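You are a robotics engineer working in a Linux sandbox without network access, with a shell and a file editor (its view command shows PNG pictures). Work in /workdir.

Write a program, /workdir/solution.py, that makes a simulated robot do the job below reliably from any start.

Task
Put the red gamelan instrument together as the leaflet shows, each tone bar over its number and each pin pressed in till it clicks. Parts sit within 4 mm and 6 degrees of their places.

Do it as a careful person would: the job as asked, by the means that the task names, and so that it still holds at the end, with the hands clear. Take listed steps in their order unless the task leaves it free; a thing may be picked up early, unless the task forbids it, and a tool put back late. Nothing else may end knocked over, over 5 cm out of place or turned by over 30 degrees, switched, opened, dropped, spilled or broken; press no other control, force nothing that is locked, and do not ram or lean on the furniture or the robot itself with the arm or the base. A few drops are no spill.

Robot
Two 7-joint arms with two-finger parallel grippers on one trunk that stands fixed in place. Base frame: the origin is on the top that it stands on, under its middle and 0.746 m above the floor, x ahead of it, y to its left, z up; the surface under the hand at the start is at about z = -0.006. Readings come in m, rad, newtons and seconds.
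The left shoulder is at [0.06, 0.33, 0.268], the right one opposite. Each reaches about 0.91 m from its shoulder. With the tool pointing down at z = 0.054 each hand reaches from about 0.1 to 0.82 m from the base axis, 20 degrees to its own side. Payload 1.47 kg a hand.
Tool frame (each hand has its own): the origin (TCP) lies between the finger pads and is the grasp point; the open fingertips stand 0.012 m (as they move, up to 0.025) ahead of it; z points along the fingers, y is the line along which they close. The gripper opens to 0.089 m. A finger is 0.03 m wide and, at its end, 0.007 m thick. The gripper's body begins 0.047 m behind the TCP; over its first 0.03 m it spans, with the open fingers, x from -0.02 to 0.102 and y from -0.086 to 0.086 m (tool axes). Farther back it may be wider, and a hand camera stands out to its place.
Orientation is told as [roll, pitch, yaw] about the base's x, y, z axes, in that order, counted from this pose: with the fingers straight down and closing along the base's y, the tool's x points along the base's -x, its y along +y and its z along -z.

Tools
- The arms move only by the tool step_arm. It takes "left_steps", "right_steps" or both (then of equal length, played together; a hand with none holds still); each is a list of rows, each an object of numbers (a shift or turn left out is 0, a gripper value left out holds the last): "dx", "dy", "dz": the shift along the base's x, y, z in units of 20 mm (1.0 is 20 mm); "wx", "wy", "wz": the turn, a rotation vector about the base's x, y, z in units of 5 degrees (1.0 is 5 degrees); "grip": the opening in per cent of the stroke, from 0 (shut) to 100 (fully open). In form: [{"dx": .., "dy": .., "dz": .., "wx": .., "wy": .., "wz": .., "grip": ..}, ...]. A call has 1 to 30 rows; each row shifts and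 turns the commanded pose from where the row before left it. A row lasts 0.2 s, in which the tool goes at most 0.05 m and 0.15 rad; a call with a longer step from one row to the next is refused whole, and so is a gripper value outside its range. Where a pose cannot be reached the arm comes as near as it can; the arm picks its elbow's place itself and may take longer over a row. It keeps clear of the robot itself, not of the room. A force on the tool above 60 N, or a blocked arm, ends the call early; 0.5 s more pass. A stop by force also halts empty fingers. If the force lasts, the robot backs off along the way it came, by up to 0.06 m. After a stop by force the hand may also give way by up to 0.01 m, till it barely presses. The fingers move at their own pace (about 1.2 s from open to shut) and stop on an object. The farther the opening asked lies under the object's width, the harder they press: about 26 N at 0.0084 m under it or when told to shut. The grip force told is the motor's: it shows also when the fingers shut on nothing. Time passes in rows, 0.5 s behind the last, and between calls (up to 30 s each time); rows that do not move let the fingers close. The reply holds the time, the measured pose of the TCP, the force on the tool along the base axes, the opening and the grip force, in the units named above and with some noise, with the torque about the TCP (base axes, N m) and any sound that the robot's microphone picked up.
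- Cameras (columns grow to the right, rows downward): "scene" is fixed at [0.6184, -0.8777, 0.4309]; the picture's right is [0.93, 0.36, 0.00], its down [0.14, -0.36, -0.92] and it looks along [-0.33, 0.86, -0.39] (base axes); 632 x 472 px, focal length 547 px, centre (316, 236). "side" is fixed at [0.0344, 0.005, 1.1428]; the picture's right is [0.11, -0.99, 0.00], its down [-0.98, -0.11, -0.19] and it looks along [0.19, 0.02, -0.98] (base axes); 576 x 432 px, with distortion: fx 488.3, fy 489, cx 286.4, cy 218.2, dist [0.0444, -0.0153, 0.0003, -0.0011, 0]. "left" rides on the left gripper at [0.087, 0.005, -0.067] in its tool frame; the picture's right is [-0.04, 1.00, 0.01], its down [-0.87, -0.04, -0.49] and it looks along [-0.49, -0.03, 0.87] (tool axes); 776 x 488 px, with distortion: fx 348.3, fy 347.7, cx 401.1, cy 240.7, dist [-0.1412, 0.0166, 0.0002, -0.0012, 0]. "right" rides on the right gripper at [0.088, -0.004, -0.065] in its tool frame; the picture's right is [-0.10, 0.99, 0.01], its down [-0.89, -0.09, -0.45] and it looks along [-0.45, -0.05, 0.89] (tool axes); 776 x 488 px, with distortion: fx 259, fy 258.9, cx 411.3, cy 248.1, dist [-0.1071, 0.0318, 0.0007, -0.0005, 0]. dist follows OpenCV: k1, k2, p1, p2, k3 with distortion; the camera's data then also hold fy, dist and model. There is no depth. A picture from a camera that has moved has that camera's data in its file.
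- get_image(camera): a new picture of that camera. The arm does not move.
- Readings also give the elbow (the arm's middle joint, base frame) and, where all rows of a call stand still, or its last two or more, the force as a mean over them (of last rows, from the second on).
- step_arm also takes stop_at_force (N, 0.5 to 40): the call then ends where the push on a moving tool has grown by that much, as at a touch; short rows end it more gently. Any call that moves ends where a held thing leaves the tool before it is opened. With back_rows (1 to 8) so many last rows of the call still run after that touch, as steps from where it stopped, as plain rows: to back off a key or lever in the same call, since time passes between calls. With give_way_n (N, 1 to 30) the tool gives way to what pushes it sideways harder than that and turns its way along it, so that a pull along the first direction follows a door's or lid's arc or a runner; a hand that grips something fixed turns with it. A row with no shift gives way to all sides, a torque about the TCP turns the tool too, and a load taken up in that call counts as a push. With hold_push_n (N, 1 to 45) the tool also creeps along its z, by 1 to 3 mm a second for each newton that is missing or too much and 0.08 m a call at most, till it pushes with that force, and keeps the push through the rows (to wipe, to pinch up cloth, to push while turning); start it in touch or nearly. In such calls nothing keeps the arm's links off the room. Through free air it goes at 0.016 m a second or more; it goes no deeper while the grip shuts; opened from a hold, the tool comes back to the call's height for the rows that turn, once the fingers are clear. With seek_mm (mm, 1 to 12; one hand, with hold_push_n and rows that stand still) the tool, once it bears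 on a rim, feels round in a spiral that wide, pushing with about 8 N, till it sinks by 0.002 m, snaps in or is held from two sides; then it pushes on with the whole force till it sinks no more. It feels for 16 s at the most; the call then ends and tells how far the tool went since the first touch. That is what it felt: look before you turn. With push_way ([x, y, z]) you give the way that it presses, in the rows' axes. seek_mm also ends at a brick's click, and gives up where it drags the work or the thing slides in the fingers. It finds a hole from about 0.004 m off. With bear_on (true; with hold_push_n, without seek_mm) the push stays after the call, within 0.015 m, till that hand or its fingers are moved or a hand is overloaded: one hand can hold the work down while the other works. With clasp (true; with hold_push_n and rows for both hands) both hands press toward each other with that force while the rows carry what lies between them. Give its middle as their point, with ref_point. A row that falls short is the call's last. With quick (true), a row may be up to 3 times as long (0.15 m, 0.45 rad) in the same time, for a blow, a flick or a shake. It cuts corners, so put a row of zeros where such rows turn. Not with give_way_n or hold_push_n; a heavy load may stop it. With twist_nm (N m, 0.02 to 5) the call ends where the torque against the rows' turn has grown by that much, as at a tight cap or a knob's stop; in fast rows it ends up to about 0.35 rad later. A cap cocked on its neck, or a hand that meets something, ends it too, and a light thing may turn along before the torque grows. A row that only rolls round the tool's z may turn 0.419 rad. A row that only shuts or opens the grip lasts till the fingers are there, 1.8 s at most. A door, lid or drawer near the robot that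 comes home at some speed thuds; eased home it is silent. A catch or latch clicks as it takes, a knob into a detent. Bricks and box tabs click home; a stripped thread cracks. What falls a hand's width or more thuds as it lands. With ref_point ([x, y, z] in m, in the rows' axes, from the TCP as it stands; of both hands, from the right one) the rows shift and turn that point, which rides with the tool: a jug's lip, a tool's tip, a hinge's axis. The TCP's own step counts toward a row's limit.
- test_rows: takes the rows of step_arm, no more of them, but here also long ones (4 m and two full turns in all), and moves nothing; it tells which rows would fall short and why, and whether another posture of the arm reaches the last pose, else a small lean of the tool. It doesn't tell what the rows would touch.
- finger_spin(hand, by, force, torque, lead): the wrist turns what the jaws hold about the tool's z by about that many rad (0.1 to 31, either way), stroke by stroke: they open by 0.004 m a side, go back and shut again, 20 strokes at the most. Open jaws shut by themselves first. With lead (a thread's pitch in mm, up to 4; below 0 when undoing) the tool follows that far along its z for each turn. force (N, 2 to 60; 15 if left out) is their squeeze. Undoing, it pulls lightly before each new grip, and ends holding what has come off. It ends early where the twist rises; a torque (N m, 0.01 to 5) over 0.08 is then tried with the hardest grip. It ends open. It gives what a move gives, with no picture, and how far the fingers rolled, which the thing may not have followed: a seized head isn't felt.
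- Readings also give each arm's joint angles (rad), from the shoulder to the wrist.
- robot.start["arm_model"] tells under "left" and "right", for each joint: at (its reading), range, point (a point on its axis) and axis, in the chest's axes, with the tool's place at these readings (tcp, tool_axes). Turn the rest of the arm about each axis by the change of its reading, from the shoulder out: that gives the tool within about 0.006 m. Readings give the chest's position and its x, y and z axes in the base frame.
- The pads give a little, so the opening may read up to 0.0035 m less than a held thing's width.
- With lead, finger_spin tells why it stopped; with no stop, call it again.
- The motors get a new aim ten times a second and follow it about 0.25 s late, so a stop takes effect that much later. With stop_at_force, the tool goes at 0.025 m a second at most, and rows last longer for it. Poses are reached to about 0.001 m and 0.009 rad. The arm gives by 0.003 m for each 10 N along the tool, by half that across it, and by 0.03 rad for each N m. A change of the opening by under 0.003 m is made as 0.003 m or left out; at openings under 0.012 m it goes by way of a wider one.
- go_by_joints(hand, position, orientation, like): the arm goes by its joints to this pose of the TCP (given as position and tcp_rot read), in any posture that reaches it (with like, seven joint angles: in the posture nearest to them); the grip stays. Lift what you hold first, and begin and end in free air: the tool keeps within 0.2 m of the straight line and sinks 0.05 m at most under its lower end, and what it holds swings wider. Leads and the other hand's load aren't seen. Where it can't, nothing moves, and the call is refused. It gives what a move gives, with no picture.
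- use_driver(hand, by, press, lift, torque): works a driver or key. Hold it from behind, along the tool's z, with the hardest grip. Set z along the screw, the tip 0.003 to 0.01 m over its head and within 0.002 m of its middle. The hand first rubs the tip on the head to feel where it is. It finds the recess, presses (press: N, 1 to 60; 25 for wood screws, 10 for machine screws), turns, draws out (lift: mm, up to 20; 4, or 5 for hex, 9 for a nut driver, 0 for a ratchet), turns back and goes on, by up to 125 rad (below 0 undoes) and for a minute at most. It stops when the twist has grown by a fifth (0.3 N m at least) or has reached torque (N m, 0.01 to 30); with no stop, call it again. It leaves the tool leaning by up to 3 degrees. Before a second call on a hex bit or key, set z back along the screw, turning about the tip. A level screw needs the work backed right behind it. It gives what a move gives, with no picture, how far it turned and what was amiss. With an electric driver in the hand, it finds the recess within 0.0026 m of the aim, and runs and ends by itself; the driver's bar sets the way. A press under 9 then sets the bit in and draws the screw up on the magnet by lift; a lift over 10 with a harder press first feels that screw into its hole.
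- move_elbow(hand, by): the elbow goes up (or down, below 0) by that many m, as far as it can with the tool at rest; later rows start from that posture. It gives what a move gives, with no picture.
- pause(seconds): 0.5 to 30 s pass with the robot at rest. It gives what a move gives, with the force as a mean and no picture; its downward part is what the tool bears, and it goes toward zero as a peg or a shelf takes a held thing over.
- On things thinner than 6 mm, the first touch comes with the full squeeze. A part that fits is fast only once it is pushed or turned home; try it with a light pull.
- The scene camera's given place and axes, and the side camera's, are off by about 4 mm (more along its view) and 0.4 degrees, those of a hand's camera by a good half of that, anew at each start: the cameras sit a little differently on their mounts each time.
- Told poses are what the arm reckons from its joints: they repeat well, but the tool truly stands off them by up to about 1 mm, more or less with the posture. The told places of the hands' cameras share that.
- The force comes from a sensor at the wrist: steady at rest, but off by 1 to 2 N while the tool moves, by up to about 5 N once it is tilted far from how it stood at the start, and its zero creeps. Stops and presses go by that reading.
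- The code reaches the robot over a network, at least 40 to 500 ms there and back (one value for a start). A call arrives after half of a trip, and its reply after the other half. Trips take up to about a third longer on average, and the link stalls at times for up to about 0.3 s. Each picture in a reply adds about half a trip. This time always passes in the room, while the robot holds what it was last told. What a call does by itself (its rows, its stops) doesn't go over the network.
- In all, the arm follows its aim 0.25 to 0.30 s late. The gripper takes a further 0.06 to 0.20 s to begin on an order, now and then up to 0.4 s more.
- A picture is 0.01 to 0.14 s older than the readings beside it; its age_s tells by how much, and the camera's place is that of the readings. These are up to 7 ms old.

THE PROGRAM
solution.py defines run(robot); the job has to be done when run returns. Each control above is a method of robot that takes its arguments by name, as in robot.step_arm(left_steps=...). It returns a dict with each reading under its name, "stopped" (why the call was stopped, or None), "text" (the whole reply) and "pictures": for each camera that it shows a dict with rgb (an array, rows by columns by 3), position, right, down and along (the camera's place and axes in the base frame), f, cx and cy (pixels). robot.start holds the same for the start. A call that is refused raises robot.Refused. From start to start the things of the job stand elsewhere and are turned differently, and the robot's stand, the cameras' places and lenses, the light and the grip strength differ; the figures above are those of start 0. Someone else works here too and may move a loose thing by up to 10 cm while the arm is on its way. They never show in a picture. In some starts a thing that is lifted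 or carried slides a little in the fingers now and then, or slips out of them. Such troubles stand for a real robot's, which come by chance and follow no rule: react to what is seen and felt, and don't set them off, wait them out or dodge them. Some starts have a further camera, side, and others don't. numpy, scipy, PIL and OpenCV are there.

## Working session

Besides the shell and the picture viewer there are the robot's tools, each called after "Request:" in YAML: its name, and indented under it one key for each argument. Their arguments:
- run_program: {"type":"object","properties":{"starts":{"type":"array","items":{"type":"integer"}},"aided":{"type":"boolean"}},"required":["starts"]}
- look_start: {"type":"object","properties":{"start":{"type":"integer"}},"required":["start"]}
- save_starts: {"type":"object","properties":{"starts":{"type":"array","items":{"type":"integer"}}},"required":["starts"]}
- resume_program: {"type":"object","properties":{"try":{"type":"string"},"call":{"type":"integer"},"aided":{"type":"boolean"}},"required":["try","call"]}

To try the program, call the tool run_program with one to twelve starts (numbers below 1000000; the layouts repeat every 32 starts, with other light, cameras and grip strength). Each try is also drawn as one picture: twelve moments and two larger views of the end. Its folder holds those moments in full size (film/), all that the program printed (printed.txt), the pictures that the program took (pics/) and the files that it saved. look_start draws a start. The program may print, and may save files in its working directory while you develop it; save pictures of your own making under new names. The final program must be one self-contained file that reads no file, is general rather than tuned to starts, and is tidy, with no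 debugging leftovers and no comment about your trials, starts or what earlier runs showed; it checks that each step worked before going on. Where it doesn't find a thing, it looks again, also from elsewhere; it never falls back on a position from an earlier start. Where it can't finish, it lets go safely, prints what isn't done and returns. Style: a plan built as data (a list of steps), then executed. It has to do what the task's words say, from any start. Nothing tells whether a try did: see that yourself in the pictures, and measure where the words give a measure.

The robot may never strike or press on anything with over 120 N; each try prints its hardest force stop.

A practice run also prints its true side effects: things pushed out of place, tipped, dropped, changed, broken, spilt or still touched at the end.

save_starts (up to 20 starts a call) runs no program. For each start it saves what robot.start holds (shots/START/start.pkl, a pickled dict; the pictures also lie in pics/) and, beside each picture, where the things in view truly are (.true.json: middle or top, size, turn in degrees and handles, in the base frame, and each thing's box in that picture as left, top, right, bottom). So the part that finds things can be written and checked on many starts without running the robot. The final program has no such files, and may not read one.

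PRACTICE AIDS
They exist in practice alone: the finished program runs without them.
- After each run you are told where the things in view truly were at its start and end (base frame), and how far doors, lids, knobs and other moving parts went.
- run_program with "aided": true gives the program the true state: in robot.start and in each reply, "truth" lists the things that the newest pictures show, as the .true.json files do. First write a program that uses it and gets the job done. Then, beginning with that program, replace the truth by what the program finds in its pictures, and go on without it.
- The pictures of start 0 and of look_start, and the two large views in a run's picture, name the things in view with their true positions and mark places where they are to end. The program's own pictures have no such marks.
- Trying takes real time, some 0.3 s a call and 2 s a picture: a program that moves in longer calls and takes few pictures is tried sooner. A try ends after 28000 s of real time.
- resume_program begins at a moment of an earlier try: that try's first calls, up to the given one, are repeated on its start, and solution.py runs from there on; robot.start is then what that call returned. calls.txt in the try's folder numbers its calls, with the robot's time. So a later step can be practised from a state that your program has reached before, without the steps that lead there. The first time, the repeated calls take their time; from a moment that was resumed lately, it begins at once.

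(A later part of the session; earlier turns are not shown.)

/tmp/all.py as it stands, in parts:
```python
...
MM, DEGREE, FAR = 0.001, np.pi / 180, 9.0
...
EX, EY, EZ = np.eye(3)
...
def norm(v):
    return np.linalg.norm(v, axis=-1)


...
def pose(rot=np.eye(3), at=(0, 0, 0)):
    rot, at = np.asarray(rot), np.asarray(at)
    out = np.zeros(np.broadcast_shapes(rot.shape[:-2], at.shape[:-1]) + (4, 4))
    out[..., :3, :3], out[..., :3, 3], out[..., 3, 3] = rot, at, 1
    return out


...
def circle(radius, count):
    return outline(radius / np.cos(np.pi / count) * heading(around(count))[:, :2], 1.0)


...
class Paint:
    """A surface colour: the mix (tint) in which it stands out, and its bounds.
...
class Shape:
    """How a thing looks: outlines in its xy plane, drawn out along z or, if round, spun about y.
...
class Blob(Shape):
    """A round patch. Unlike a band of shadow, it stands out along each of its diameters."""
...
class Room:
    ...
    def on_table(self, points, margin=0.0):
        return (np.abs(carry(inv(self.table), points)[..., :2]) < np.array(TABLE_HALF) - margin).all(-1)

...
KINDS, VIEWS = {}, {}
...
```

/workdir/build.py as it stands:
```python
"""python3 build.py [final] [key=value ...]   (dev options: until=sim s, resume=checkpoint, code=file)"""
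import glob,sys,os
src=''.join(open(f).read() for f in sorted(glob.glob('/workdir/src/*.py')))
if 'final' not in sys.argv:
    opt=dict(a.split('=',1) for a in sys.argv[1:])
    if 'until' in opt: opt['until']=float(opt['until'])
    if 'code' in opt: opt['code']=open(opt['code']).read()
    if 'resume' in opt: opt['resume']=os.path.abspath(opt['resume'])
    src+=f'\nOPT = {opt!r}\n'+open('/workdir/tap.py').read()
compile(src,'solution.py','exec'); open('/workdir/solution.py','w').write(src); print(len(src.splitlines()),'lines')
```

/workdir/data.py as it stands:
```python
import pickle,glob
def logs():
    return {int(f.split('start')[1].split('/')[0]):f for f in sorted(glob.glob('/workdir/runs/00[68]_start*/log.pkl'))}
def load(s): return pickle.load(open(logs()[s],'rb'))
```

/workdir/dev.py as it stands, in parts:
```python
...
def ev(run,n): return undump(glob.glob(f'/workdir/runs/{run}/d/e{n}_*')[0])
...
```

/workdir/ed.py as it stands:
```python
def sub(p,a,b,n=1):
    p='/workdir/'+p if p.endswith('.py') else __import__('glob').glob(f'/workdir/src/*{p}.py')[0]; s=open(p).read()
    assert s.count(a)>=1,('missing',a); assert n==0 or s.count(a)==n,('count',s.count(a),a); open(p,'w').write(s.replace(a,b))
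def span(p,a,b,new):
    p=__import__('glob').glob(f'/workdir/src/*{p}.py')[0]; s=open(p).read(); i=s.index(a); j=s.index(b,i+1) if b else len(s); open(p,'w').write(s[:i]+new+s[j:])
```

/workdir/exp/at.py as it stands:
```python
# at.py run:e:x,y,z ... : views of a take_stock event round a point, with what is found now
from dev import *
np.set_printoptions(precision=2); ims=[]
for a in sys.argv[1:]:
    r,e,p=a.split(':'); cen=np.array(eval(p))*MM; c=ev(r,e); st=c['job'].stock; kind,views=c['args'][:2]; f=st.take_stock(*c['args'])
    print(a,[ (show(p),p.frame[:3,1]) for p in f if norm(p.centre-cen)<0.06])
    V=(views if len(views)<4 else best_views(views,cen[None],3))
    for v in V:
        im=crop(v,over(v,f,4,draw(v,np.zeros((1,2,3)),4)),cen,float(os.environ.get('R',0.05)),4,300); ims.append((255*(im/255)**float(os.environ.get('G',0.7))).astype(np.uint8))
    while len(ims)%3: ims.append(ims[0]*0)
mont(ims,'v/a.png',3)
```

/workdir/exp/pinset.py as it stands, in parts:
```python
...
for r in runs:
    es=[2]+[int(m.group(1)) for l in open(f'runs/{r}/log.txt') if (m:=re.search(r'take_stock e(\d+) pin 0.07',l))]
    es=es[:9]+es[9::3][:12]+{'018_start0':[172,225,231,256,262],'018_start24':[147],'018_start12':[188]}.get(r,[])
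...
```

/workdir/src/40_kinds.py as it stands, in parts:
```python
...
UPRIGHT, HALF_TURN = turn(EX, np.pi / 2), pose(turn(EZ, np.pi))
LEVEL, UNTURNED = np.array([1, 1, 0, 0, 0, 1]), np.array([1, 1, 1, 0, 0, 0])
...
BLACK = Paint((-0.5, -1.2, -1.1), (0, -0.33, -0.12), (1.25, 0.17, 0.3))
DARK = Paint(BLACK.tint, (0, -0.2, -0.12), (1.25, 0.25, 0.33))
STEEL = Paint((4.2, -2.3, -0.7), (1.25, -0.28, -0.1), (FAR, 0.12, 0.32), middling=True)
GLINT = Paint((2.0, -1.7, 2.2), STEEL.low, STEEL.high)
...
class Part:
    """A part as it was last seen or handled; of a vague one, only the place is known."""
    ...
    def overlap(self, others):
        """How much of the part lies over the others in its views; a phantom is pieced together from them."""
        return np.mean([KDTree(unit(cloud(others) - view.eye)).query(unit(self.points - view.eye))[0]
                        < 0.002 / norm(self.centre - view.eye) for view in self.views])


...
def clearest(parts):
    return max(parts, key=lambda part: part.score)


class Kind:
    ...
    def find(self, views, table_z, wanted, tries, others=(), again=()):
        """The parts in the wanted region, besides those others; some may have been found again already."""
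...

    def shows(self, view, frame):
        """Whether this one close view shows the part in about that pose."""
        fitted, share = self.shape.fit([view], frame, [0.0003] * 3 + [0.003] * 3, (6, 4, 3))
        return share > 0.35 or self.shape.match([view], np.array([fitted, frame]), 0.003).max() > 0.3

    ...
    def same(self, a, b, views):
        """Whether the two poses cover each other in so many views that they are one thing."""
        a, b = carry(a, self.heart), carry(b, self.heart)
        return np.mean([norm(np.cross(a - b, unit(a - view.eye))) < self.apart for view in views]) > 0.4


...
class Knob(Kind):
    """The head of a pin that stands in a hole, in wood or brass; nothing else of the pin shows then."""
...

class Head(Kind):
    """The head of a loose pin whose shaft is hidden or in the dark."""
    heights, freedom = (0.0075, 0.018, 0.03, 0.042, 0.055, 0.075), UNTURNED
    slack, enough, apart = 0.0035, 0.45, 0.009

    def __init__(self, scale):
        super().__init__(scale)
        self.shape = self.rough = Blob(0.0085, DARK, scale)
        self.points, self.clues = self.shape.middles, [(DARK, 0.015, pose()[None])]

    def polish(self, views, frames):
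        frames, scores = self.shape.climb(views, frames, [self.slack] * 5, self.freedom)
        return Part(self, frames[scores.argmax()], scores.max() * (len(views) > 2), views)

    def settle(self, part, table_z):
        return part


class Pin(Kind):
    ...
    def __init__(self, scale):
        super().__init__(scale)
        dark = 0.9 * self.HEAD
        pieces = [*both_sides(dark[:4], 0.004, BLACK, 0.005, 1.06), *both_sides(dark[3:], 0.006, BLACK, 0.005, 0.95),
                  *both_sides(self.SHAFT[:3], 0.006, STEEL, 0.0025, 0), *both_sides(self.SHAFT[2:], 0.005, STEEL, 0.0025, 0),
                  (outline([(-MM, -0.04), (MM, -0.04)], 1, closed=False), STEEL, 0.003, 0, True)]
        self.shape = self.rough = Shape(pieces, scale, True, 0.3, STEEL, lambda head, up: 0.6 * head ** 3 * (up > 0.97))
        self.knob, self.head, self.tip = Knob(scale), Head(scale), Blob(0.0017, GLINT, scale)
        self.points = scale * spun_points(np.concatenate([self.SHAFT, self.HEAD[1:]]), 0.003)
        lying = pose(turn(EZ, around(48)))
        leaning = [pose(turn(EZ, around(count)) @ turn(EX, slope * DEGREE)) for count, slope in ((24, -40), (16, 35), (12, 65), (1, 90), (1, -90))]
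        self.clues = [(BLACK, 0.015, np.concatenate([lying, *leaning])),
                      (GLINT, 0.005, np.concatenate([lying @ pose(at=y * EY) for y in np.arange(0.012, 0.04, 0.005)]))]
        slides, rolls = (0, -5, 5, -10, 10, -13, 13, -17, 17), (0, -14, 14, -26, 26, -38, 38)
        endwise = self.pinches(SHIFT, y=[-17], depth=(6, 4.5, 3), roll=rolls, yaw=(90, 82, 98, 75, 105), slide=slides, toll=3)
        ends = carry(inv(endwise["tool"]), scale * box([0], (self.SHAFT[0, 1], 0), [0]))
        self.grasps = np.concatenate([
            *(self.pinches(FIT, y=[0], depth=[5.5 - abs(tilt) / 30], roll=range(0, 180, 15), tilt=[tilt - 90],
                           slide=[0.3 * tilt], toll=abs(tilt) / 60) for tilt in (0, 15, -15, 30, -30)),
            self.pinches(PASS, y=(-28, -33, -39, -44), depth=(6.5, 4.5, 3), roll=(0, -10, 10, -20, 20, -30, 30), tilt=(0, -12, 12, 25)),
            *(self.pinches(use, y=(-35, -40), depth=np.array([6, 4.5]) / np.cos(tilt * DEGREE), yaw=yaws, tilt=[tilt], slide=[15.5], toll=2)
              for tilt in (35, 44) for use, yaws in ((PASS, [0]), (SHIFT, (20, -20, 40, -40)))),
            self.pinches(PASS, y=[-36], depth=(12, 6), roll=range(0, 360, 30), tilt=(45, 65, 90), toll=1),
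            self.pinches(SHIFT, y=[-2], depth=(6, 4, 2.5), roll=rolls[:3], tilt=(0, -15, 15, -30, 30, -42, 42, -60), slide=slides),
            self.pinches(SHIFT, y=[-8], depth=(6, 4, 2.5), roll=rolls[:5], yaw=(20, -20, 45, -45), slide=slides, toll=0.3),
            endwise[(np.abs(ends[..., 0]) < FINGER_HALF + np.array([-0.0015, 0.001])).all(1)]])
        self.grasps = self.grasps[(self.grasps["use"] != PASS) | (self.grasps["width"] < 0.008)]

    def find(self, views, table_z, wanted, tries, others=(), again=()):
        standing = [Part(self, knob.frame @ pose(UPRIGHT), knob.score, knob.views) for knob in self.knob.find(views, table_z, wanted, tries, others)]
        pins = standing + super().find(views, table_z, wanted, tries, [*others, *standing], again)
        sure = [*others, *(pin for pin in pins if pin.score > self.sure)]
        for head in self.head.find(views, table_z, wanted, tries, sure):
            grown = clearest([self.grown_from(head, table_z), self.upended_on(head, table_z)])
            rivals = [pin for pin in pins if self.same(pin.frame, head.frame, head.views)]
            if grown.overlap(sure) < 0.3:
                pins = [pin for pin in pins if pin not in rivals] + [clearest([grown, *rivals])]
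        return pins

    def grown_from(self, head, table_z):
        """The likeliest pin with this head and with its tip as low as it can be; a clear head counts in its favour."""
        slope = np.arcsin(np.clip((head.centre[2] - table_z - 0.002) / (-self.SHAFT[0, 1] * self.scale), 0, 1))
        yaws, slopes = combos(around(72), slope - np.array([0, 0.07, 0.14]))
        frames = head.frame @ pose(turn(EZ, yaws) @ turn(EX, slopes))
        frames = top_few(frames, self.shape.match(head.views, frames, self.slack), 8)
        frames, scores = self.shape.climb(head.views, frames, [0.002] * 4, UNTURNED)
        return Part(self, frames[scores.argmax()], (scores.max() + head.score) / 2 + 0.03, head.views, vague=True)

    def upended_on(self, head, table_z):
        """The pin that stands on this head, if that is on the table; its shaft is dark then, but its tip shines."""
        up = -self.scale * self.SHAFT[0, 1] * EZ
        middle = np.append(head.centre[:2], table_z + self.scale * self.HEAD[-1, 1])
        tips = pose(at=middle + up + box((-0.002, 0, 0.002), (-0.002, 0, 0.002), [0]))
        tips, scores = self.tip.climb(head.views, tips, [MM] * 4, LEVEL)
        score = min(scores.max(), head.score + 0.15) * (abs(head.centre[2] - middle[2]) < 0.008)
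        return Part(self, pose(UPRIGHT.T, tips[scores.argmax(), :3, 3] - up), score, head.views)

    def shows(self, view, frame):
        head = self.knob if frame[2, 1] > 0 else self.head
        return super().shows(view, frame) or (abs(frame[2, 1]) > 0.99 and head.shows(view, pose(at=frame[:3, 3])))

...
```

View /workdir/v/a.png

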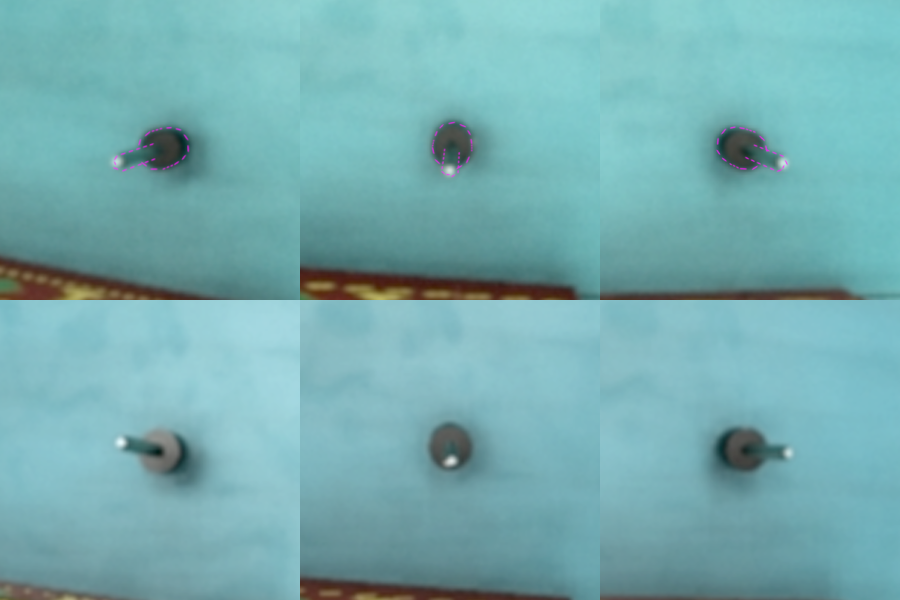

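```bash
cd /workdir && cat > /tmp/e.py <<'E'
from ed import *
span('kinds','    def upended_on(','    def shows(self, view, frame):\n        head =','')
sub('kinds',"self.knob, self.head, self.tip = Knob(scale), Head(scale), Blob(0.0017, GLINT, scale)","self.knob, self.spike, self.head = Knob(scale), Spike(scale), Head(scale)")
sub('kinds',"            grown = clearest([self.grown_from(head, table_z), self.upended_on(head, table_z)])\n","            grown = self.grown_from(head, table_z)\n")
sub('kinds',"        head = self.knob if frame[2, 1] > 0 else self.head\n","        erect = self.knob if frame[2, 1] > 0 else self.spike\n")
sub('kinds',"0.99 and head.shows(","0.99 and erect.shows(")
sub('kinds',"""        standing = [Part(self, knob.frame @ pose(UPRIGHT), knob.score, knob.views) for knob in self.knob.find(views, table_z, wanted, tries, others)]
""","""        standing = [Part(self, part.frame @ pose(rot), part.score, part.views) for erect, rot in ((self.knob, UPRIGHT), (self.spike, UPRIGHT.T))
                    for part in erect.find(views, table_z, wanted, tries, others)]
""")
sub('kinds','''class Head(Kind):''','''class Spike(Kind):
    """A pin that stands on its head. Its shaft is dark then, but its tip shines, and so may the head."""
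    heights, freedom = (0.05,), LEVEL * UNTURNED
    slack, enough, apart = 0.0025, 0.4, 0.009

    def __init__(self, scale):
        super().__init__(scale)
        head = [(arc + 0.002 * EZ, SHEEN, 0.003, 0.0065, True) for arc in np.split(circle(0.007, 16), 4)]
        tip = [(arc + 0.042 * EZ, GLINT, MM, 0, False) for arc in np.split(circle(0.0017, 8), 4)]
        self.shape = self.rough = Shape(head + tip, scale)
        self.points, self.clues = self.shape.middles, [(GLINT, 0.005, pose(at=-0.042 * scale * EZ)[None])]


class Head(Kind):''')
sub('kinds',"STEEL = Paint(","SHEEN = Paint(BLACK.tint, BLACK.low, (1.7, 0.17, 0.3))\nSTEEL = Paint(")
E
PYTHONPATH=. python3 /tmp/e.py; grep -n "def shows" -B3 -A4 src/40_kinds.py | sed -n 9,18p; cat > /tmp/b.py <<'E'
from dev import *
import re
for f in sorted(glob.glob(sys.argv[1])):
    L=open(f).read().split('\n'); r=f.split('/')[1]
    for i,l in enumerate(L):
        m=re.search(r'take_stock e(\d+) pin',l)
        if not m: continue
        if len(VIEWS)>60: VIEWS.clear()
        c=ev(r,m[1]); job=c['job']; kind,views,tries=c['args'][:3]; cen,rad=(list(c['args'][3:])+[np.zeros(3),FAR][len(c['args'])-3:])
        w=lambda p:(norm((p-cen)[...,:2])<rad)&job.room.on_table(p); t=time.time()
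        U=[((u.centre*1e3).round(),round(float(u.score),2),[bool(kind.shows(v,pose(UPRIGHT.T,u.frame[:3,3]))) for v in u.views]) for u in kind.spike.find(views,job.room.table_z,w,tries)]
        if U: print(r,m[1],rad,U,round(time.time()-t,1),flush=True)
E
(./py /tmp/b.py 'runs/036_start141/log.txt' > /tmp/o1 &  ./py /tmp/b.py 'runs/034_start141/log.txt' > /tmp/o2; wait; cat /tmp/o1 /tmp/o2)
```

```text
--
331-        frames, scores = self.shape.climb(head.views, frames, [0.002] * 4, UNTURNED)
332-        return Part(self, frames[scores.argmax()], (scores.max() + head.score) / 2 + 0.03, head.views, vague=True)
333-
334:    def shows(self, view, frame):
335-        erect = self.knob if frame[2, 1] > 0 else self.spike
336-        return super().shows(view, frame) or (abs(frame[2, 1]) > 0.99 and erect.shows(view, pose(at=frame[:3, 3])))
337-
338-    def sits(self, views, seat):
--
036_start141 2 0.07 [(array([201.,  -2.,  23.]), 0.71, [True, True, True])] 0.2
036_start141 3 0.2 [(array([201.,  -2.,  23.]), 0.71, [True, True, True])] 0.2
036_start141 10 0.07 [(array([200.,  -1.,  23.]), 0.61, [True, True, True])] 0.2
036_start141 11 9.0 [(array([201.,  -2.,  24.]), 0.66, [True, True, True, True])] 1.3
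036_start141 13 9.0 [(array([201.,  -2.,  25.]), 0.64, [True, True, True, True]), (array([119., 358.,  24.]), 0.42, [True, True])] 1.7
036_start141 14 9.0 [(array([201.,  -1.,  24.]), 0.48, [True, True, True, True])] 1.5
036_start141 20 0.07 [(array([201.,  -2.,  23.]), 0.73, [True, True, True])] 0.2
036_start141 21 9.0 [(array([201.,  -2.,  24.]), 0.43, [True, True, True])] 2.0
036_start141 22 0.07 [(array([201.,  -1.,  24.]), 0.7, [True, True, True])] 0.2
036_start141 23 0.2 [(array([201.,  -1.,  24.]), 0.7, [True, True, True])] 0.3
036_start141 25 9.0 [(array([201.,  -1.,  25.]), 0.64, [True, True, True])] 1.5
036_start141 31 9.0 [(array([201.,  -1.,  24.]), 0.45, [True, True, True, True])] 1.7
036_start141 40 9.0 [(array([200.,  -1.,  25.]), 0.6, [True, True, True, True])] 1.3
036_start141 41 0.07 [(array([201.,  -1.,  24.]), 0.63, [True, True, True])] 0.2
036_start141 42 0.2 [(array([201.,  -1.,  24.]), 0.63, [True, True, True])] 0.3
036_start141 43 9.0 [(array([201.,  -2.,  25.]), 0.64, [True, True, True, True])] 1.4
036_start141 45 9.0 [(array([201.,  -2.,  24.]), 0.51, [True, True, True, True])] 1.8
036_start141 48 0.07 [(array([201.,  -2.,  23.]), 0.68, [True, True, True])] 0.2
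036_start141 49 0.2 [(array([201.,  -2.,  23.]), 0.68, [True, True, True])] 0.2
036_start141 50 9.0 [(array([201.,  -2.,  25.]), 0.53, [False, True, True, True])] 1.6
036_start141 52 9.0 [(array([201.,  -2.,  24.]), 0.46, [True, True, True, True])] 1.4
036_start141 55 9.0 [(array([201.,  -2.,  24.]), 0.5, [True, True, True, True])] 1.8
036_start141 58 9.0 [(array([201.,  -2.,  25.]), 0.58, [True, True, True, True])] 1.8
036_start141 64 0.07 [(array([201.,  -2.,  22.]), 0.74, [True, True, True])] 0.2
036_start141 65 9.0 [(array([201.,  -1.,  24.]), 0.5, [True, True, True, True])] 1.2
036_start141 66 0.07 [(array([201.,  -2.,  24.]), 0.72, [True, True, True])] 0.2
036_start141 67 9.0 [(array([201.,  -2.,  24.]), 0.54, [True, True, True, True])] 1.3
034_start141 2 9.0 [(array([456., -42.,  24.]), 0.5, [True, True, True, True])] 1.9
034_start141 97 0.07 [(array([170.,  27.,  23.]), 0.48, [True, False, False])] 0.3
034_start141 126 0.07 [(array([201.,  -2.,  24.]), 0.7, [True, True, True])] 0.2
034_start141 127 0.2 [(array([201.,  -2.,  24.]), 0.7, [True, True, True])] 0.2
034_start141 134 0.07 [(array([201.,  -2.,  24.]), 0.75, [True, True, True])] 0.2
034_start141 135 9.0 [(array([201.,  -2.,  24.]), 0.59, [True, True, True, True])] 1.5
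034_start141 137 0.07 [(array([201.,  -2.,  23.]), 0.7, [True, True, True])] 0.2
034_start141 138 9.0 [(array([202.,  -1.,  23.]), 0.45, [True])] 1.5
034_start141 139 0.07 [(array([201.,  -2.,  24.]), 0.7, [True, True, True])] 0.2
034_start141 141 9.0 [(array([201.,  -2.,  24.]), 0.57, [True, True, True, True])] 1.6
034_start141 142 0.07 [(array([201.,  -2.,  23.]), 0.73, [True, True, True])] 0.2
034_start141 149 0.07 [(array([201.,  -2.,  23.]), 0.7, [True, True, True])] 0.3
034_start141 155 0.07 [(array([201.,  -2.,  23.]), 0.68, [True, True, True])] 0.2
034_start141 156 9.0 [(array([201.,  -2.,  24.]), 0.57, [True, True, True, True])] 1.4
034_start141 159 9.0 [(array([201.,  -1.,  24.]), 0.47, [True, True, True, True]), (array([   6., -290.,   23.]), 0.44, [True])] 1.4
034_start141 165 0.07 [(array([201.,  -2.,  24.]), 0.73, [True, True, True])] 0.2
034_start141 166 9.0 [(array([201.,  -2.,  24.]), 0.56, [True, True, True, True])] 1.6
034_start141 173 0.07 [(array([201.,  -2.,  24.]), 0.71, [True, True, True])] 0.3
034_start141 174 9.0 [(array([201.,  -2.,  24.]), 0.6, [True, True, True, True])] 1.1
034_start141 175 9.0 [(array([201.,  -1.,  25.]), 0.49, [True, True, True, True])] 1.8
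034_start141 184 9.0 [(array([201.,  -2.,  25.]), 0.55, [True, True, True, True])] 1.2
034_start141 185 0.07 [(array([201.,  -1.,  24.]), 0.71, [True, True, True])] 0.2
034_start141 186 9.0 [(array([201.,  -1.,  24.]), 0.48, [True, True, True, True])] 1.5
034_start141 187 9.0 [(array([201.,  -1.,  25.]), 0.54, [True, True, True, True])] 1.4
034_start141 190 0.07 [(array([104., 381.,  23.]), 0.47, [True])] 0.2
034_start141 195 0.07 [(array([201.,  -2.,  23.]), 0.72, [True, True, True])] 0.2
034_start141 197 9.0 [(array([201.,  -1.,  25.]), 0.66, [True, True])] 1.9
034_start141 198 0.07 [(array([201.,  -2.,  23.]), 0.63, [True, True, True])] 0.2
```

```bash
cd /workdir && cat > /tmp/e.py <<'E'
from ed import *
span('kinds','        standing = [Part(self, part.frame','    def grown_from(','''        standing = [Part(self, knob.frame @ pose(UPRIGHT), knob.score, knob.views) for knob in self.knob.find(views, table_z, wanted, tries, others)]
        pins = standing + super().find(views, table_z, wanted, tries, [*others, *standing], again)
        sure = [*others, *(pin for pin in pins if pin.score > self.sure)]
        upended = [Part(self, spike.frame @ pose(UPRIGHT.T), spike.score, spike.views) for spike in self.spike.find(views, table_z, wanted, tries, sure)]
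        for guess in upended + [self.grown_from(head, table_z) for head in self.head.find(views, table_z, wanted, tries, sure)]:
            rivals = [pin for pin in pins if self.same(pin.frame, guess.frame, guess.views)]
            if guess.overlap(sure) < 0.3:
                pins = [pin for pin in pins if pin not in rivals] + [clearest([guess, *rivals])]
        return pins

''')
E
PYTHONPATH=. python3 /tmp/e.py; sed -n 308,328p src/40_kinds.py; (./py /tmp/b.py 'runs/034_start1[23]*/log.txt' > /tmp/o1 &  ./py /tmp/b.py 'runs/030_*/log.txt' > /tmp/o2; wait; cat /tmp/o1 /tmp/o2); ./py exp/at.py 036_start141:2:201,-2,15 036_start141:22:201,-2,15 036_start141:41:201,-2,15
```

```text
            self.pinches(SHIFT, y=[-2], depth=(6, 4, 2.5), roll=rolls[:3], tilt=(0, -15, 15, -30, 30, -42, 42, -60), slide=slides),
            self.pinches(SHIFT, y=[-8], depth=(6, 4, 2.5), roll=rolls[:5], yaw=(20, -20, 45, -45), slide=slides, toll=0.3),
            endwise[(np.abs(ends[..., 0]) < FINGER_HALF + np.array([-0.0015, 0.001])).all(1)]])
        self.grasps = self.grasps[(self.grasps["use"] != PASS) | (self.grasps["width"] < 0.008)]

    def find(self, views, table_z, wanted, tries, others=(), again=()):
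        standing = [Part(self, knob.frame @ pose(UPRIGHT), knob.score, knob.views) for knob in self.knob.find(views, table_z, wanted, tries, others)]
        pins = standing + super().find(views, table_z, wanted, tries, [*others, *standing], again)
        sure = [*others, *(pin for pin in pins if pin.score > self.sure)]
        upended = [Part(self, spike.frame @ pose(UPRIGHT.T), spike.score, spike.views) for spike in self.spike.find(views, table_z, wanted, tries, sure)]
        for guess in upended + [self.grown_from(head, table_z) for head in self.head.find(views, table_z, wanted, tries, sure)]:
            rivals = [pin for pin in pins if self.same(pin.frame, guess.frame, guess.views)]
            if guess.overlap(sure) < 0.3:
                pins = [pin for pin in pins if pin not in rivals] + [clearest([guess, *rivals])]
        return pins

    def grown_from(self, head, table_z):
        """The likeliest pin with this head and with its tip as low as it can be; a clear head counts in its favour."""
        slope = np.arcsin(np.clip((head.centre[2] - table_z - 0.002) / (-self.SHAFT[0, 1] * self.scale), 0, 1))
        yaws, slopes = combos(around(72), slope - np.array([0, 0.07, 0.14]))
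        frames = head.frame @ pose(turn(EZ, yaws) @ turn(EX, slopes))
034_start129 95 0.07 [(array([508., 471.,  19.]), 0.41, [True, True, False])] 0.3
034_start130 55 0.07 [(array([ 504., -244.,   22.]), 0.42, [True, True, False])] 0.3
034_start130 97 0.07 [(array([ 416., -195.,   20.]), 0.44, [True, True, True])] 0.3
034_start130 135 0.07 [(array([442., 109.,  22.]), 0.44, [True, True, True])] 0.3
034_start134 67 0.07 [(array([507., 106.,  21.]), 0.5, [True, True, True])] 0.3
030_start101 2 9.0 [(array([439., 191.,  26.]), 0.42, [True, True, True, True])] 1.8
030_start101 91 0.07 [(array([442., 254.,  29.]), 0.49, [True, True, True]), (array([448., 261.,  27.]), 0.42, [True, False, True])] 0.4
030_start101 96 0.07 [(array([443., 256.,  26.]), 0.43, [False, True, True])] 0.3
030_start101 108 0.07 [(array([ 476., -172.,   24.]), 0.42, [True, True, True])] 0.3
030_start101 114 0.07 [(array([440., 192.,  24.]), 0.41, [True, True, True])] 0.3
030_start115 2 9.0 [(array([431., 181.,  18.]), 0.4, [True, True, True, True])] 1.7
030_start115 102 0.07 [(array([ 372., -110.,   18.]), 0.5, [True, True, True])] 0.3
030_start115 112 0.07 [(array([ 373., -253.,   17.]), 0.44, [True, True, True])] 0.3
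030_start88 66 0.07 [(array([541.,  97.,  22.]), 0.41, [True, False, False])] 0.3
030_start88 72 0.07 [(array([537., 193.,  21.]), 0.51, [True, True, False]), (array([539., 182.,  22.]), 0.48, [False, True, True])] 0.4
030_start88 79 0.07 [(array([537., 178.,  22.]), 0.49, [True, True, True])] 0.3
030_start88 89 0.07 [(array([171., 103.,  21.]), 0.43, [True, False, False])] 0.3
030_start92 81 0.07 [(array([520., 315.,  21.]), 0.43, [True, True, False])] 0.3
030_start92 93 0.07 [(array([ 91., 149.,  17.]), 0.45, [True, True, True])] 0.3
030_start92 106 0.07 [(array([449., 218.,  20.]), 0.44, [True, True, False])] 0.3
030_start93 59 0.07 [(array([494., -98.,  29.]), 0.44, [True, False, True])] 0.4
030_start93 92 0.07 [(array([522.,  18.,  29.]), 0.43, [True, True, False])] 0.3
030_start93 102 0.07 [(array([426.,  31.,  29.]), 0.43, [True, True, False])] 0.3
030_start93 106 0.07 [(array([115., -58.,  27.]), 0.49, [True, True, True])] 0.3
030_start93 117 0.07 [(array([ 543., -182.,   28.]), 0.42, [True, False, False])] 0.3
030_start94 2 9.0 [(array([ 460., -153.,   21.]), 0.43, [True, True, True, True])] 1.6
030_start95 87 0.07 [(array([526., 107.,  27.]), 0.44, [True, True, False])] 0.3
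036_start141:2:201,-2,15 [('<pin [201.2   -1.72  17.37] 0.71>', array([-0., -0., -1.]))]
036_start141:22:201,-2,15 [('<pin [200.65  -1.37  18.32] 0.70>', array([ 0.,  0., -1.]))]
036_start141:41:201,-2,15 [('<pin [201.23  -1.43  18.29] 0.63>', array([ 0., -0., -1.]))]
```

```bash
cd /workdir && python3 build.py until=1480 resume=runs/034_start141/d/e125_carry_out.gz
```

```text
2236 lines
```

Request:
resume_program:
  try: "034_start141"
  call: 625

```text
start 141: the program ran to its end; ended at 1481 s after 157 calls; force stops 0; side effects: saron scroll1 is still touched; picture: runs/037_start141/film.png
truly, at the start (base frame, m): saron trough middle [0.287, -0.201, 0.032], turned -95.0 degrees; tone bar middle [0.191, -0.604, 0.017], turned -155.0 degrees; tone bar middle [0.389, 0.182, 0.018], turned 3.0 degrees; tone bar middle [0.451, 0.192, 0.018], turned 5.0 degrees; tone bar middle [0.303, 0.18, 0.018], turned -172.0 degrees; tone bar middle [0.263, -0.556, 0.017], turned -164.0 degrees; tone bar middle [0.236, 0.184, 0.018], turned 15.0 degrees; tone bar middle [0.142, -0.635, 0.017], turned -151.0 degrees; end scroll middle [0.59, 0.114, 0.013], turned 107.0 degrees; end scroll middle [0.44, -0.416, 0.046], turned 96.0 degrees; wooden mallet middle [0.514, -0.565, 0.022], turned -95.0 degrees; bar pin middle [0.497, -0.283, 0.001], turned -34.0 degrees; bar pin middle [0.378, 0.07, 0.001], turned 143.0 degrees; bar pin middle [0.417, -0.134, 0.001], turned -16.0 degrees; bar pin middle [0.089, -0.227, 0.001], turned -125.0 degrees; bar pin middle [0.468, -0.028, 0.001], turned 139.0 degrees
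truly, at the end (base frame, m): saron trough middle [0.287, -0.201, 0.032], turned -95.0 degrees; tone bar middle [0.328, -0.032, 0.055], turned -94.0 degrees; tone bar middle [0.321, -0.089, 0.055], turned -95.0 degrees; tone bar middle [0.316, -0.146, 0.055], turned -95.0 degrees; tone bar middle [0.311, -0.204, 0.055], turned -95.0 degrees; tone bar middle [0.307, -0.26, 0.055], turned -95.0 degrees; tone bar middle [0.302, -0.317, 0.055], turned -94.0 degrees; tone bar middle [0.298, -0.374, 0.055], turned -95.0 degrees; end scroll middle [0.293, -0.435, 0.19], turned -95.0 degrees; end scroll middle [0.331, 0.028, 0.073], turned 85.0 degrees; wooden mallet middle [0.514, -0.565, 0.022], turned -95.0 degrees; bar pin middle [0.273, -0.028, 0.054], turned -178.0 degrees; bar pin middle [0.265, -0.371, 0.052], turned 85.0 degrees; bar pin middle [0.269, -0.199, 0.052], turned 58.0 degrees; bar pin middle [0.267, -0.314, 0.052], turned -94.0 degrees; bar pin middle [0.268, -0.257, 0.052], turned -108.0 degrees
halted
real 335 cpu 22 sim 1481 calls 782 MB 363
```

```bash
cd /workdir && n=$(grep -n '>> press' runs/034_start141/log.txt | head -1 | cut -d: -f1); sed -n "$((n-14)),$((n+16))p" runs/034_start141/log.txt | cut -c1-220; for r in runs/034*/ runs/030*/; do echo $r $(grep -c '>> press' $r/log.txt) $(grep -c 'snap' $r/log.txt); done
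```

```text
[287 544s]    . l st [-3.3 31.7 38.5] stop_at_f=20 p [379.9 -35.2 213.5] F [-2.5 -1.3  0.2] w 14.0
[287 544s] >> insert e71 right press in the pin of tone bar 1
[288 545s]    . r st [0.  0.  8.9] p [ 376.7 -114.6  200.9] F [1.2 0.9 1.3] w 14.8
[289 548s]    . l go  p [250.3 440.1 560.2] F [-0.6  0.2  0. ] w 14.0
[290 551s]    . r go  p [272.4 -27.8 203.9] F [ 0.1  0.4 -1.1] w 14.8
[291 554s]    . r st [ -0.3   0.2 -64.3] stop_at_f=6.0 p [272.2 -27.2 140.5] F [ 0.   0.4 -1. ] w 14.8
[292 554s] trough_drift   -> [ 0.1  0.7 -0.   0.   0.   0. ] (0.0s)
[292 554s] seen_near   -> [-0.1  1.2  0.1 -0.  -0.  -0. ] (0.0s)
[293 557s]    . r st [  1.1  -0.3 -13.9] stop_at_f=4.0 p [273.3 -28.5 126.6] F [ 0.   0.4 -0.9] w 14.8
[294 558s]    . r st [ -0.   1. -13.] stop_at_f=4.0 p [273.3 -26.8 113.2] F [ 0.4  0.6 -1. ] w 14.8
[295 559s]    . r st [-1.2 -0.8 -0.6] stop_at_f=4.0 p [272.5 -27.6 113.3] F [ 0.2  0.2 -1.1] w 14.8
[296 562s]    . r st [  0.    0.  -28.3] stop_at_f=8 p [272.6 -27.3  93. ] F [ 0.8  0.9 -1.5] w 14.8 TOUCH
[297 563s]    . r st [0 0 0] p [272.7 -27.5  94.1] F [ 0.2  0.8 -0.9] w 24.5
[298 566s]    . r st [ 0.3  0.2 35. ] stop_at_f=20 p [271.9 -27.4 129. ] F [ 0.3  0.7 -0.8] w 24.5
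[298 566s] >> press  right press in the pin of tone bar 1
[299 567s]    . r st [0 0 0] p [272.  -27.4 129. ] F [ 0.2  0.9 -0.8] w 0.0
[300 568s]    . r st [ 0.5 -0.1 -2.5] stop_at_f=6.0 p [273.  -27.4 127.1] F [ 0.1  0.5 -0.7] w 0.0
[301 571s]    . r st [ -0.5  -0.1 -32.6] stop_at_f=3 p [272.9 -28.1 105.8] F [ 0.3  0.7 -0.3] w 0.0 TOUCH
[302 572s]    . r st [-0.2  0.8 -3. ] p [273.1 -26.4 105.6] F [ 0.2 -1.8  5.3] w 0.0
[303 574s]    . r st [-0.4 -1.5 -3. ] p [273.6 -26.6 105.3] F [-0.2 -1.  10.4] w 0.0
[304 575s]    . r st [-1.  -1.1 -3. ] p [273.  -27.3 102.6] F [ 0.4 -0.6  9.4] w 0.0 heard: snap
[305 576s]    . r st [ 1.7  1.8 21. ] p [272.6 -27.5 117.7] F [ 0.2  0.5 -0.7] w 0.0
[306 577s]    . r st [ 0.   0.  58.2] p [273.1 -28.3 176.7] F [ 0.4  0.4 -0.6] w 0.0
[306 577s] >> carry_out e72 press in the pin of tone bar 2
[307 579s]    . r go  p [ 511.1 -165.8  198.6] F [ 0.6  0.8 -0.8] w 0.0
[309 581s]    . r st [ 10.2 -64.8 -23.2] p [ 521.5 -230.1  176.5] F [ 1.1  0.5 -0.5] w 0.0
[311 583s]    . r st [-22.5 -68.7 -18.5] p [ 498.7 -299.3  157.3] F [1.3 1.  0.6] w 0.0
[312 583s] take_stock e73 pin 0.07 -> <pin [ 511.3 -173.7    1.2] 0.89> (2.2s)
[312 583s] choose e74 <pin [ 511.3 -173.7    1.2] 0.89> -> Way(1.4 left use 1 c 0.0 w 5 o 17) (1.9s)
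[312 583s] >> pick_up e75 <pin [ 511.3 -173.7    1.2] 0.89> Way(1.4 left use 1 c 0.0 w 5 o 17)
[313 589s]    . r st [ 0.   0.  18.6] p [ 498.1 -299.   176.5] F [1.1 1.1 0.4] w 0.0
runs/034_start129/ 6 6
runs/034_start130/ 7 7
runs/034_start134/ 7 7
runs/034_start140/ 7 7
runs/034_start141/ 6 6
runs/034_start144/ 7 7
runs/034_start147/ 7 7
runs/034_start155/ 7 7
runs/030_start101/ 7 7
runs/030_start115/ 7 7
runs/030_start86/ 7 7
runs/030_start88/ 7 7
runs/030_start92/ 7 7
runs/030_start93/ 7 7
runs/030_start94/ 7 7
runs/030_start95/ 7 7
```

```bash
cd /workdir && ls runs/034_start141 | head -20; cat > /tmp/c.py <<'E'
import glob,re
for f in sorted(glob.glob('runs/03[047]*/log.txt')):
    L=open(f).read().split('\n'); out=[]
    for i,l in enumerate(L):
        if '>> press' in l:
            seg=L[i+1:i+30]; g=lambda s:[float(x) for x in re.search(r' p \[([^\]]*)\]',s)[1].split()][2]; F=lambda s:[float(x) for x in re.search(r' F \[([^\]]*)\]',s)[1].split()][2]
            t=[k for k,s in enumerate(seg) if 'TOUCH' in s]; s=[k for k,s in enumerate(seg) if 'snap' in s]
            if t and s: out.append(f'{g(seg[s[0]-1]):.1f}>{g(seg[s[0]]):.1f} {F(seg[s[0]-1]):.0f}>{F(seg[s[0]]):.0f}N')
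    print(f[5:17],' | '.join(out))
E
python3 /tmp/c.py
```

```text
calls.txt
d
film
film.png
joints.txt
log.txt
pics
printed.txt
solution.py
texts.txt
030_start101 110.4>107.4 12>10N | 110.1>106.5 11>9N | 110.4>107.3 8>7N | 108.8>106.0 8>9N | 109.3>105.8 16>14N | 108.9>107.0 5>6N | 107.7>106.1 10>13N
030_start115 97.9>93.8 21>19N | 98.6>94.2 16>13N | 98.6>94.8 17>16N | 98.1>94.1 22>21N | 98.4>94.2 18>16N | 95.9>93.9 15>19N | 97.5>93.8 20>21N
030_start86/ 107.0>104.2 11>12N | 107.6>105.0 14>14N | 106.1>104.3 16>18N | 106.4>104.1 15>16N | 107.0>104.9 16>15N | 107.1>104.3 15>16N | 107.3>104.9 14>16N
030_start88/ 102.5>98.6 21>19N | 102.4>98.5 18>18N | 103.0>98.6 17>14N | 102.4>97.9 21>19N | 102.0>98.0 21>18N | 102.3>98.3 21>18N | 102.3>98.2 19>17N
030_start92/ 104.4>100.6 18>18N | 104.8>101.1 21>20N | 105.1>101.4 19>17N | 104.9>101.0 20>18N | 104.9>101.2 18>17N | 102.4>100.9 16>18N | 104.7>100.7 21>19N
030_start93/ 114.0>109.3 22>19N | 111.5>109.6 18>20N | 114.5>110.4 19>17N | 113.7>110.4 18>18N | 112.3>109.0 17>17N | 113.2>110.1 19>18N | 114.0>109.9 20>17N
030_start94/ 103.4>99.7 12>11N | 103.3>99.7 14>12N | 103.1>99.5 14>12N | 103.8>100.6 11>12N | 103.7>100.4 11>11N | 101.7>99.2 11>12N | 103.0>99.3 12>11N
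030_start95/ 106.6>104.4 17>19N | 108.0>105.2 11>11N | 108.2>104.7 18>18N | 108.1>104.7 16>16N | 108.8>105.4 16>14N | 108.7>104.8 15>14N | 107.0>104.7 11>12N
034_start129 103.8>100.0 21>20N | 104.0>100.5 19>18N | 103.4>99.7 21>20N | 104.2>100.9 20>19N | 103.5>100.2 19>17N | 104.1>99.8 19>17N
034_start130 104.0>102.5 10>14N | 106.5>102.8 11>9N | 106.3>102.6 11>10N | 106.3>102.8 10>10N | 106.8>103.7 10>11N | 101.8>98.9 12>13N | 106.6>102.8 12>8N
034_start134 99.9>96.1 12>11N | 97.8>96.4 12>14N | 100.1>95.8 15>12N | 100.9>96.5 11>8N | 99.7>96.7 12>10N | 100.2>96.4 10>7N | 98.3>96.1 11>11N
034_start140 105.5>102.3 10>11N | 105.5>101.6 16>18N | 106.4>103.4 8>7N | 106.7>103.4 11>10N | 106.3>102.2 13>11N | 106.1>102.0 16>14N | 106.5>102.9 11>9N
034_start141 105.3>102.6 10>9N | 103.4>101.0 18>20N | 105.1>101.4 18>14N | 105.0>101.1 19>17N | 102.5>101.0 16>19N | 105.1>102.1 18>17N
034_start144 109.0>105.9 14>14N | 108.4>104.8 14>12N | 108.4>104.7 16>14N | 108.9>105.0 14>13N | 108.5>104.3 18>16N | 108.4>104.6 19>18N | 109.0>106.1 11>9N
034_start147 97.7>94.0 13>10N | 98.0>93.9 13>10N | 98.6>94.3 8>6N | 98.0>93.9 17>16N | 97.7>94.5 21>2N | 98.3>94.1 10>9N | 97.3>93.4 27>25N
034_start155 100.2>96.5 18>16N | 100.4>96.6 16>16N | 100.4>97.8 16>16N | 100.6>97.8 15>15N | 100.2>96.2 17>16N | 97.6>96.1 16>18N | 100.4>96.3 16>17N
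037_start141 105.7>101.1 18>16N | 104.0>101.2 17>17N
```

```bash
cd /workdir && sed -n 195,285p runs/034_start147/log.txt | grep -v '    \. ' | cut -c1-220; grep -v '    \. ' runs/034_start130/log.txt | sed -n '/e86 /,$p' | cut -c1-220 | head -70
```

```text
[193 372s] trough_drift   -> [-0.1  0.2 -0.   0.   0.   0. ] (0.0s)
[193 372s] seen_near   -> [ 0.1  0.4 -0.   0.   0.  -0.3] (0.1s)
[193 372s] sits e46 lay tone bar 6 over its number -> True (0.1s)
[193 372s] >> carry_out e47 lay tone bar 7 over its number
[201 388s] take_stock e48 tone bar 7 0.07 -> <tone bar 7 [ -15.8 -580.7   13. ] 0.80> (1.6s)
[201 388s] choose e49 <tone bar 7 [ -15.8 -580.7   13. ] 0.80> -> Way(0.9 right use 0 c 0.0 w 35 o 47) (0.6s)
[201 388s] >> pick_up e50 <tone bar 7 [ -15.8 -580.7   13. ] 0.80> Way(0.9 right use 0 c 0.0 w 35 o 47)
[209 407s] >> insert e51 right lay tone bar 7 over its number
[209 407s] !! insert e51 the tone bar 7 cannot be fitted as it is held
[209 407s] !! carry_out e47 the tone bar 7 cannot be fitted as it is held
[210 408s] >> set_down e52 right
[217 428s] >> carry_out e53 lay tone bar 7 over its number
[223 438s] take_stock e54 tone bar 7 0.07 -> <tone bar 7 [120.3 -74.7  -5.6] 0.92> (1.3s)
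[223 438s] choose e55 <tone bar 7 [120.3 -74.7  -5.6] 0.92> -> Way(1.0 right use 0 c 0.0 w 35 o 47) (0.6s)
[223 438s] >> pick_up e56 <tone bar 7 [120.3 -74.7  -5.6] 0.92> Way(1.0 right use 0 c 0.0 w 35 o 47)
[232 459s] >> insert e57 right lay tone bar 7 over its number
[232 459s] !! insert e57 the tone bar 7 cannot be fitted as it is held
[232 459s] !! carry_out e53 the tone bar 7 cannot be fitted as it is held
[233 460s] >> set_down e58 right
[239 478s] >> carry_out e59 lay tone bar 7 over its number
[247 492s] take_stock e60 tone bar 7 0.07 -> <tone bar 7 [379.3 100.3  -5.6] 0.94> (1.7s)
[247 492s] choose e61 <tone bar 7 [379.3 100.3  -5.6] 0.94> -> Way(0.8 right use 0 c 0.0 w 35 o 47) (0.7s)
[247 492s] >> pick_up e62 <tone bar 7 [379.3 100.3  -5.6] 0.94> Way(0.8 right use 0 c 0.0 w 35 o 47)
[257 517s] >> insert e63 right lay tone bar 7 over its number
[260 522s] measure_load e64 right -> [-1.5  0.3 -0.2 -0.  -0.2 -0. ] (0.1s)
[260 522s] trough_drift   -> [ 0.3 -0.8 -0.   0.   0.   0. ] (0.0s)
[426 809s] make_room e86 <pin [414.8 -75.2   1. ] 0.94> -> True (0.2s)
[433 816s] take_stock e87 pin 0.07 -> <pin [415.1 -74.7   1. ] 0.94> (2.1s)
[433 816s] choose e88 <pin [415.1 -74.7   1. ] 0.94> -> Way(6.6 right use 2 c 0.5 w 35 o 47) (2.2s)
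[433 816s] >> pick_up e89 <pin [415.1 -74.7   1. ] 0.94> Way(6.6 right use 2 c 0.5 w 35 o 47)
[442 838s] >> set_down e90 right
[454 862s] take_stock e91 pin 0.07 -> <pin [414.   94.3   1. ] 0.94> (1.3s)
[454 862s] choose e92 <pin [414.   94.3   1. ] 0.94> -> Way(1.4 left use 1 c 0.0 w 5 o 17) (1.4s)
[454 862s] >> pick_up e93 <pin [414.   94.3   1. ] 0.94> Way(1.4 left use 1 c 0.0 w 5 o 17)
[464 885s] >> hand_over e94 left
[472 901s] >> insert e95 right press in the pin of tone bar 5
[478 912s] trough_drift   -> [ 0.2 -0.2  0.   0.   0.  -0. ] (0.0s)
[478 912s] seen_near   -> [ 0.9  0.6 -0.1  0.   0.   0.1] (0.0s)
[484 923s] >> press  right press in the pin of tone bar 5
[492 934s] >> carry_out e96 press in the pin of tone bar 6
[498 941s] take_stock e97 pin 0.07 -> <pin [ 413.6 -212.4    1. ] 0.92> (2.1s)
[498 941s] choose e98 <pin [ 413.6 -212.4    1. ] 0.92> -> Way(7.2 right use 2 c 1.3 w 50 o 62) (2.4s)
[498 941s] >> pick_up e99 <pin [ 413.6 -212.4    1. ] 0.92> Way(7.2 right use 2 c 1.3 w 50 o 62)
[507 964s] >> set_down e100 right
[519 988s] take_stock e101 pin 0.07 -> <pin [414.1  96.4   1. ] 0.91> (1.5s)
[519 988s] choose e102 <pin [414.1  96.4   1. ] 0.91> -> Way(2.0 right use 1 c 0.1 w 5 o 17) (1.9s)
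[519 988s] >> pick_up e103 <pin [414.1  96.4   1. ] 0.91> Way(2.0 right use 1 c 0.1 w 5 o 17)
[527 1008s] !! pick_up e103 the fingers did not get hold of the pin
[527 1008s] !! carry_out e96 the fingers did not get hold of the pin
[528 1009s] >> carry_out e104 press in the pin of tone bar 6
[534 1015s] take_stock e105 pin 0.07 -> <pin [492.3  65.    1. ] 0.85> (1.0s)
[534 1015s] choose e106 <pin [492.3  65.    1. ] 0.85> -> Way(8.0 right use 1 c 0.0 w 5 o 12) (1.6s)
[534 1015s] >> pick_up e107 <pin [492.3  65.    1. ] 0.85> Way(8.0 right use 1 c 0.0 w 5 o 12)
[541 1032s] !! pick_up e107 the fingers did not get hold of the pin
[541 1032s] !! carry_out e104 the fingers did not get hold of the pin
[542 1033s] >> carry_out e108 press in the pin of tone bar 6
[548 1040s] take_stock e109 pin 0.07 -> <pin [492.3  65.    1. ] 0.89> (1.7s)
[548 1040s] choose e110 <pin [492.3  65.    1. ] 0.89> -> Way(9.6 left use 1 c 0.9 w 5 o 12) (5.3s)
[548 1040s] make_room e111 <pin [492.3  65.    1. ] 0.89> -> False (0.0s)
[548 1040s] >> pick_up e112 <pin [492.3  65.    1. ] 0.89> Way(9.6 left use 1 c 0.9 w 5 o 12)
[556 1066s] !! pick_up e112 the fingers did not get hold of the pin
[556 1066s] !! carry_out e108 the fingers did not get hold of the pin
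[557 1067s] >> carry_out e113 press in the pin of tone bar 6
[563 1073s] take_stock e114 pin 0.07 -> <pin [492.1  65.5   1. ] 0.85> (1.8s)
[563 1073s] choose e115 <pin [492.1  65.5   1. ] 0.85> -> Way(9.9 left use 2 c 1.2 w 20 o 32) (5.5s)
[563 1073s] make_room e116 <pin [492.1  65.5   1. ] 0.85> -> False (0.0s)
[563 1073s] >> pick_up e117 <pin [492.1  65.5   1. ] 0.85> Way(9.9 left use 2 c 1.2 w 20 o 32)
[569 1094s] !! pick_up e117 the fingers did not get hold of the pin
[569 1094s] !! carry_out e113 the fingers did not get hold of the pin
[570 1095s] >> carry_out e118 press in the pin of tone bar 6
[578 1107s] take_stock e119 pin 0.07 -> <pin [492.4  64.7   1. ] 0.88> (1.9s)
[578 1107s] choose e120 <pin [492.4  64.7   1. ] 0.88> -> Way(10.1 right use 2 c 0.8 w 15 o 21) (6.3s)
[578 1107s] make_room e121 <pin [492.4  64.7   1. ] 0.88> -> False (0.0s)
[578 1107s] >> pick_up e122 <pin [492.4  64.7   1. ] 0.88> Way(10.1 right use 2 c 0.8 w 15 o 21)
[587 1133s] >> set_down e123 right
[599 1158s] take_stock e124 pin 0.07 -> <pin [132.5 -27.    1. ] 0.91> (1.1s)
[599 1158s] choose e125 <pin [132.5 -27.    1. ] 0.91> -> Way(5.3 left use 1 c 0.9 w 5 o 17) (2.0s)
[599 1158s] >> pick_up e126 <pin [132.5 -27.    1. ] 0.91> Way(5.3 left use 1 c 0.9 w 5 o 17)
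[608 1181s] >> hand_over e127 left
[616 1199s] >> insert e128 right press in the pin of tone bar 6
[622 1211s] trough_drift   -> [-0.1  0.4  0.   0.   0.  -0.1] (0.0s)
[622 1211s] seen_near   -> [ 0.7  0.7 -0.1  0.   0.  -0. ] (0.1s)
[628 1222s] >> press  right press in the pin of tone bar 6
[637 1234s] >> carry_out e129 press in the pin of tone bar 7
[643 1243s] take_stock e130 pin 0.07 -> <pin [127.9 355.2   9.9] 0.35> (1.8s)
[649 1251s] take_stock e131 pin 0.07 -> <pin [ 455.5 -340.2    1. ] 0.84> (2.6s)
[649 1251s] choose e132 <pin [ 455.5 -340.2    1. ] 0.84> -> Way(6.9 right use 2 c 1.0 w 50 o 62) (3.2s)
[649 1251s] >> pick_up e133 <pin [ 455.5 -340.2    1. ] 0.84> Way(6.9 right use 2 c 1.0 w 50 o 62)
[658 1275s] >> set_down e134 right
[671 1302s] take_stock e135 pin 0.07 -> <pin [441.4 124.9   1. ] 0.91> (1.2s)
[671 1302s] choose e136 <pin [441.4 124.9   1. ] 0.91> -> Way(1.4 left use 1 c 0.0 w 5 o 17) (1.9s)
[671 1302s] >> pick_up e137 <pin [441.4 124.9   1. ] 0.91> Way(1.4 left use 1 c 0.0 w 5 o 17)
[681 1326s] >> hand_over e138 left
[689 1341s] >> insert e139 right press in the pin of tone bar 7
[694 1351s] trough_drift   -> [ 0.1 -0.1  0.   0.   0.  -0. ] (0.0s)
[694 1351s] seen_near   -> [ 0.2  0.1 -0.1  0.   0.  -0.1] (0.1s)
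```

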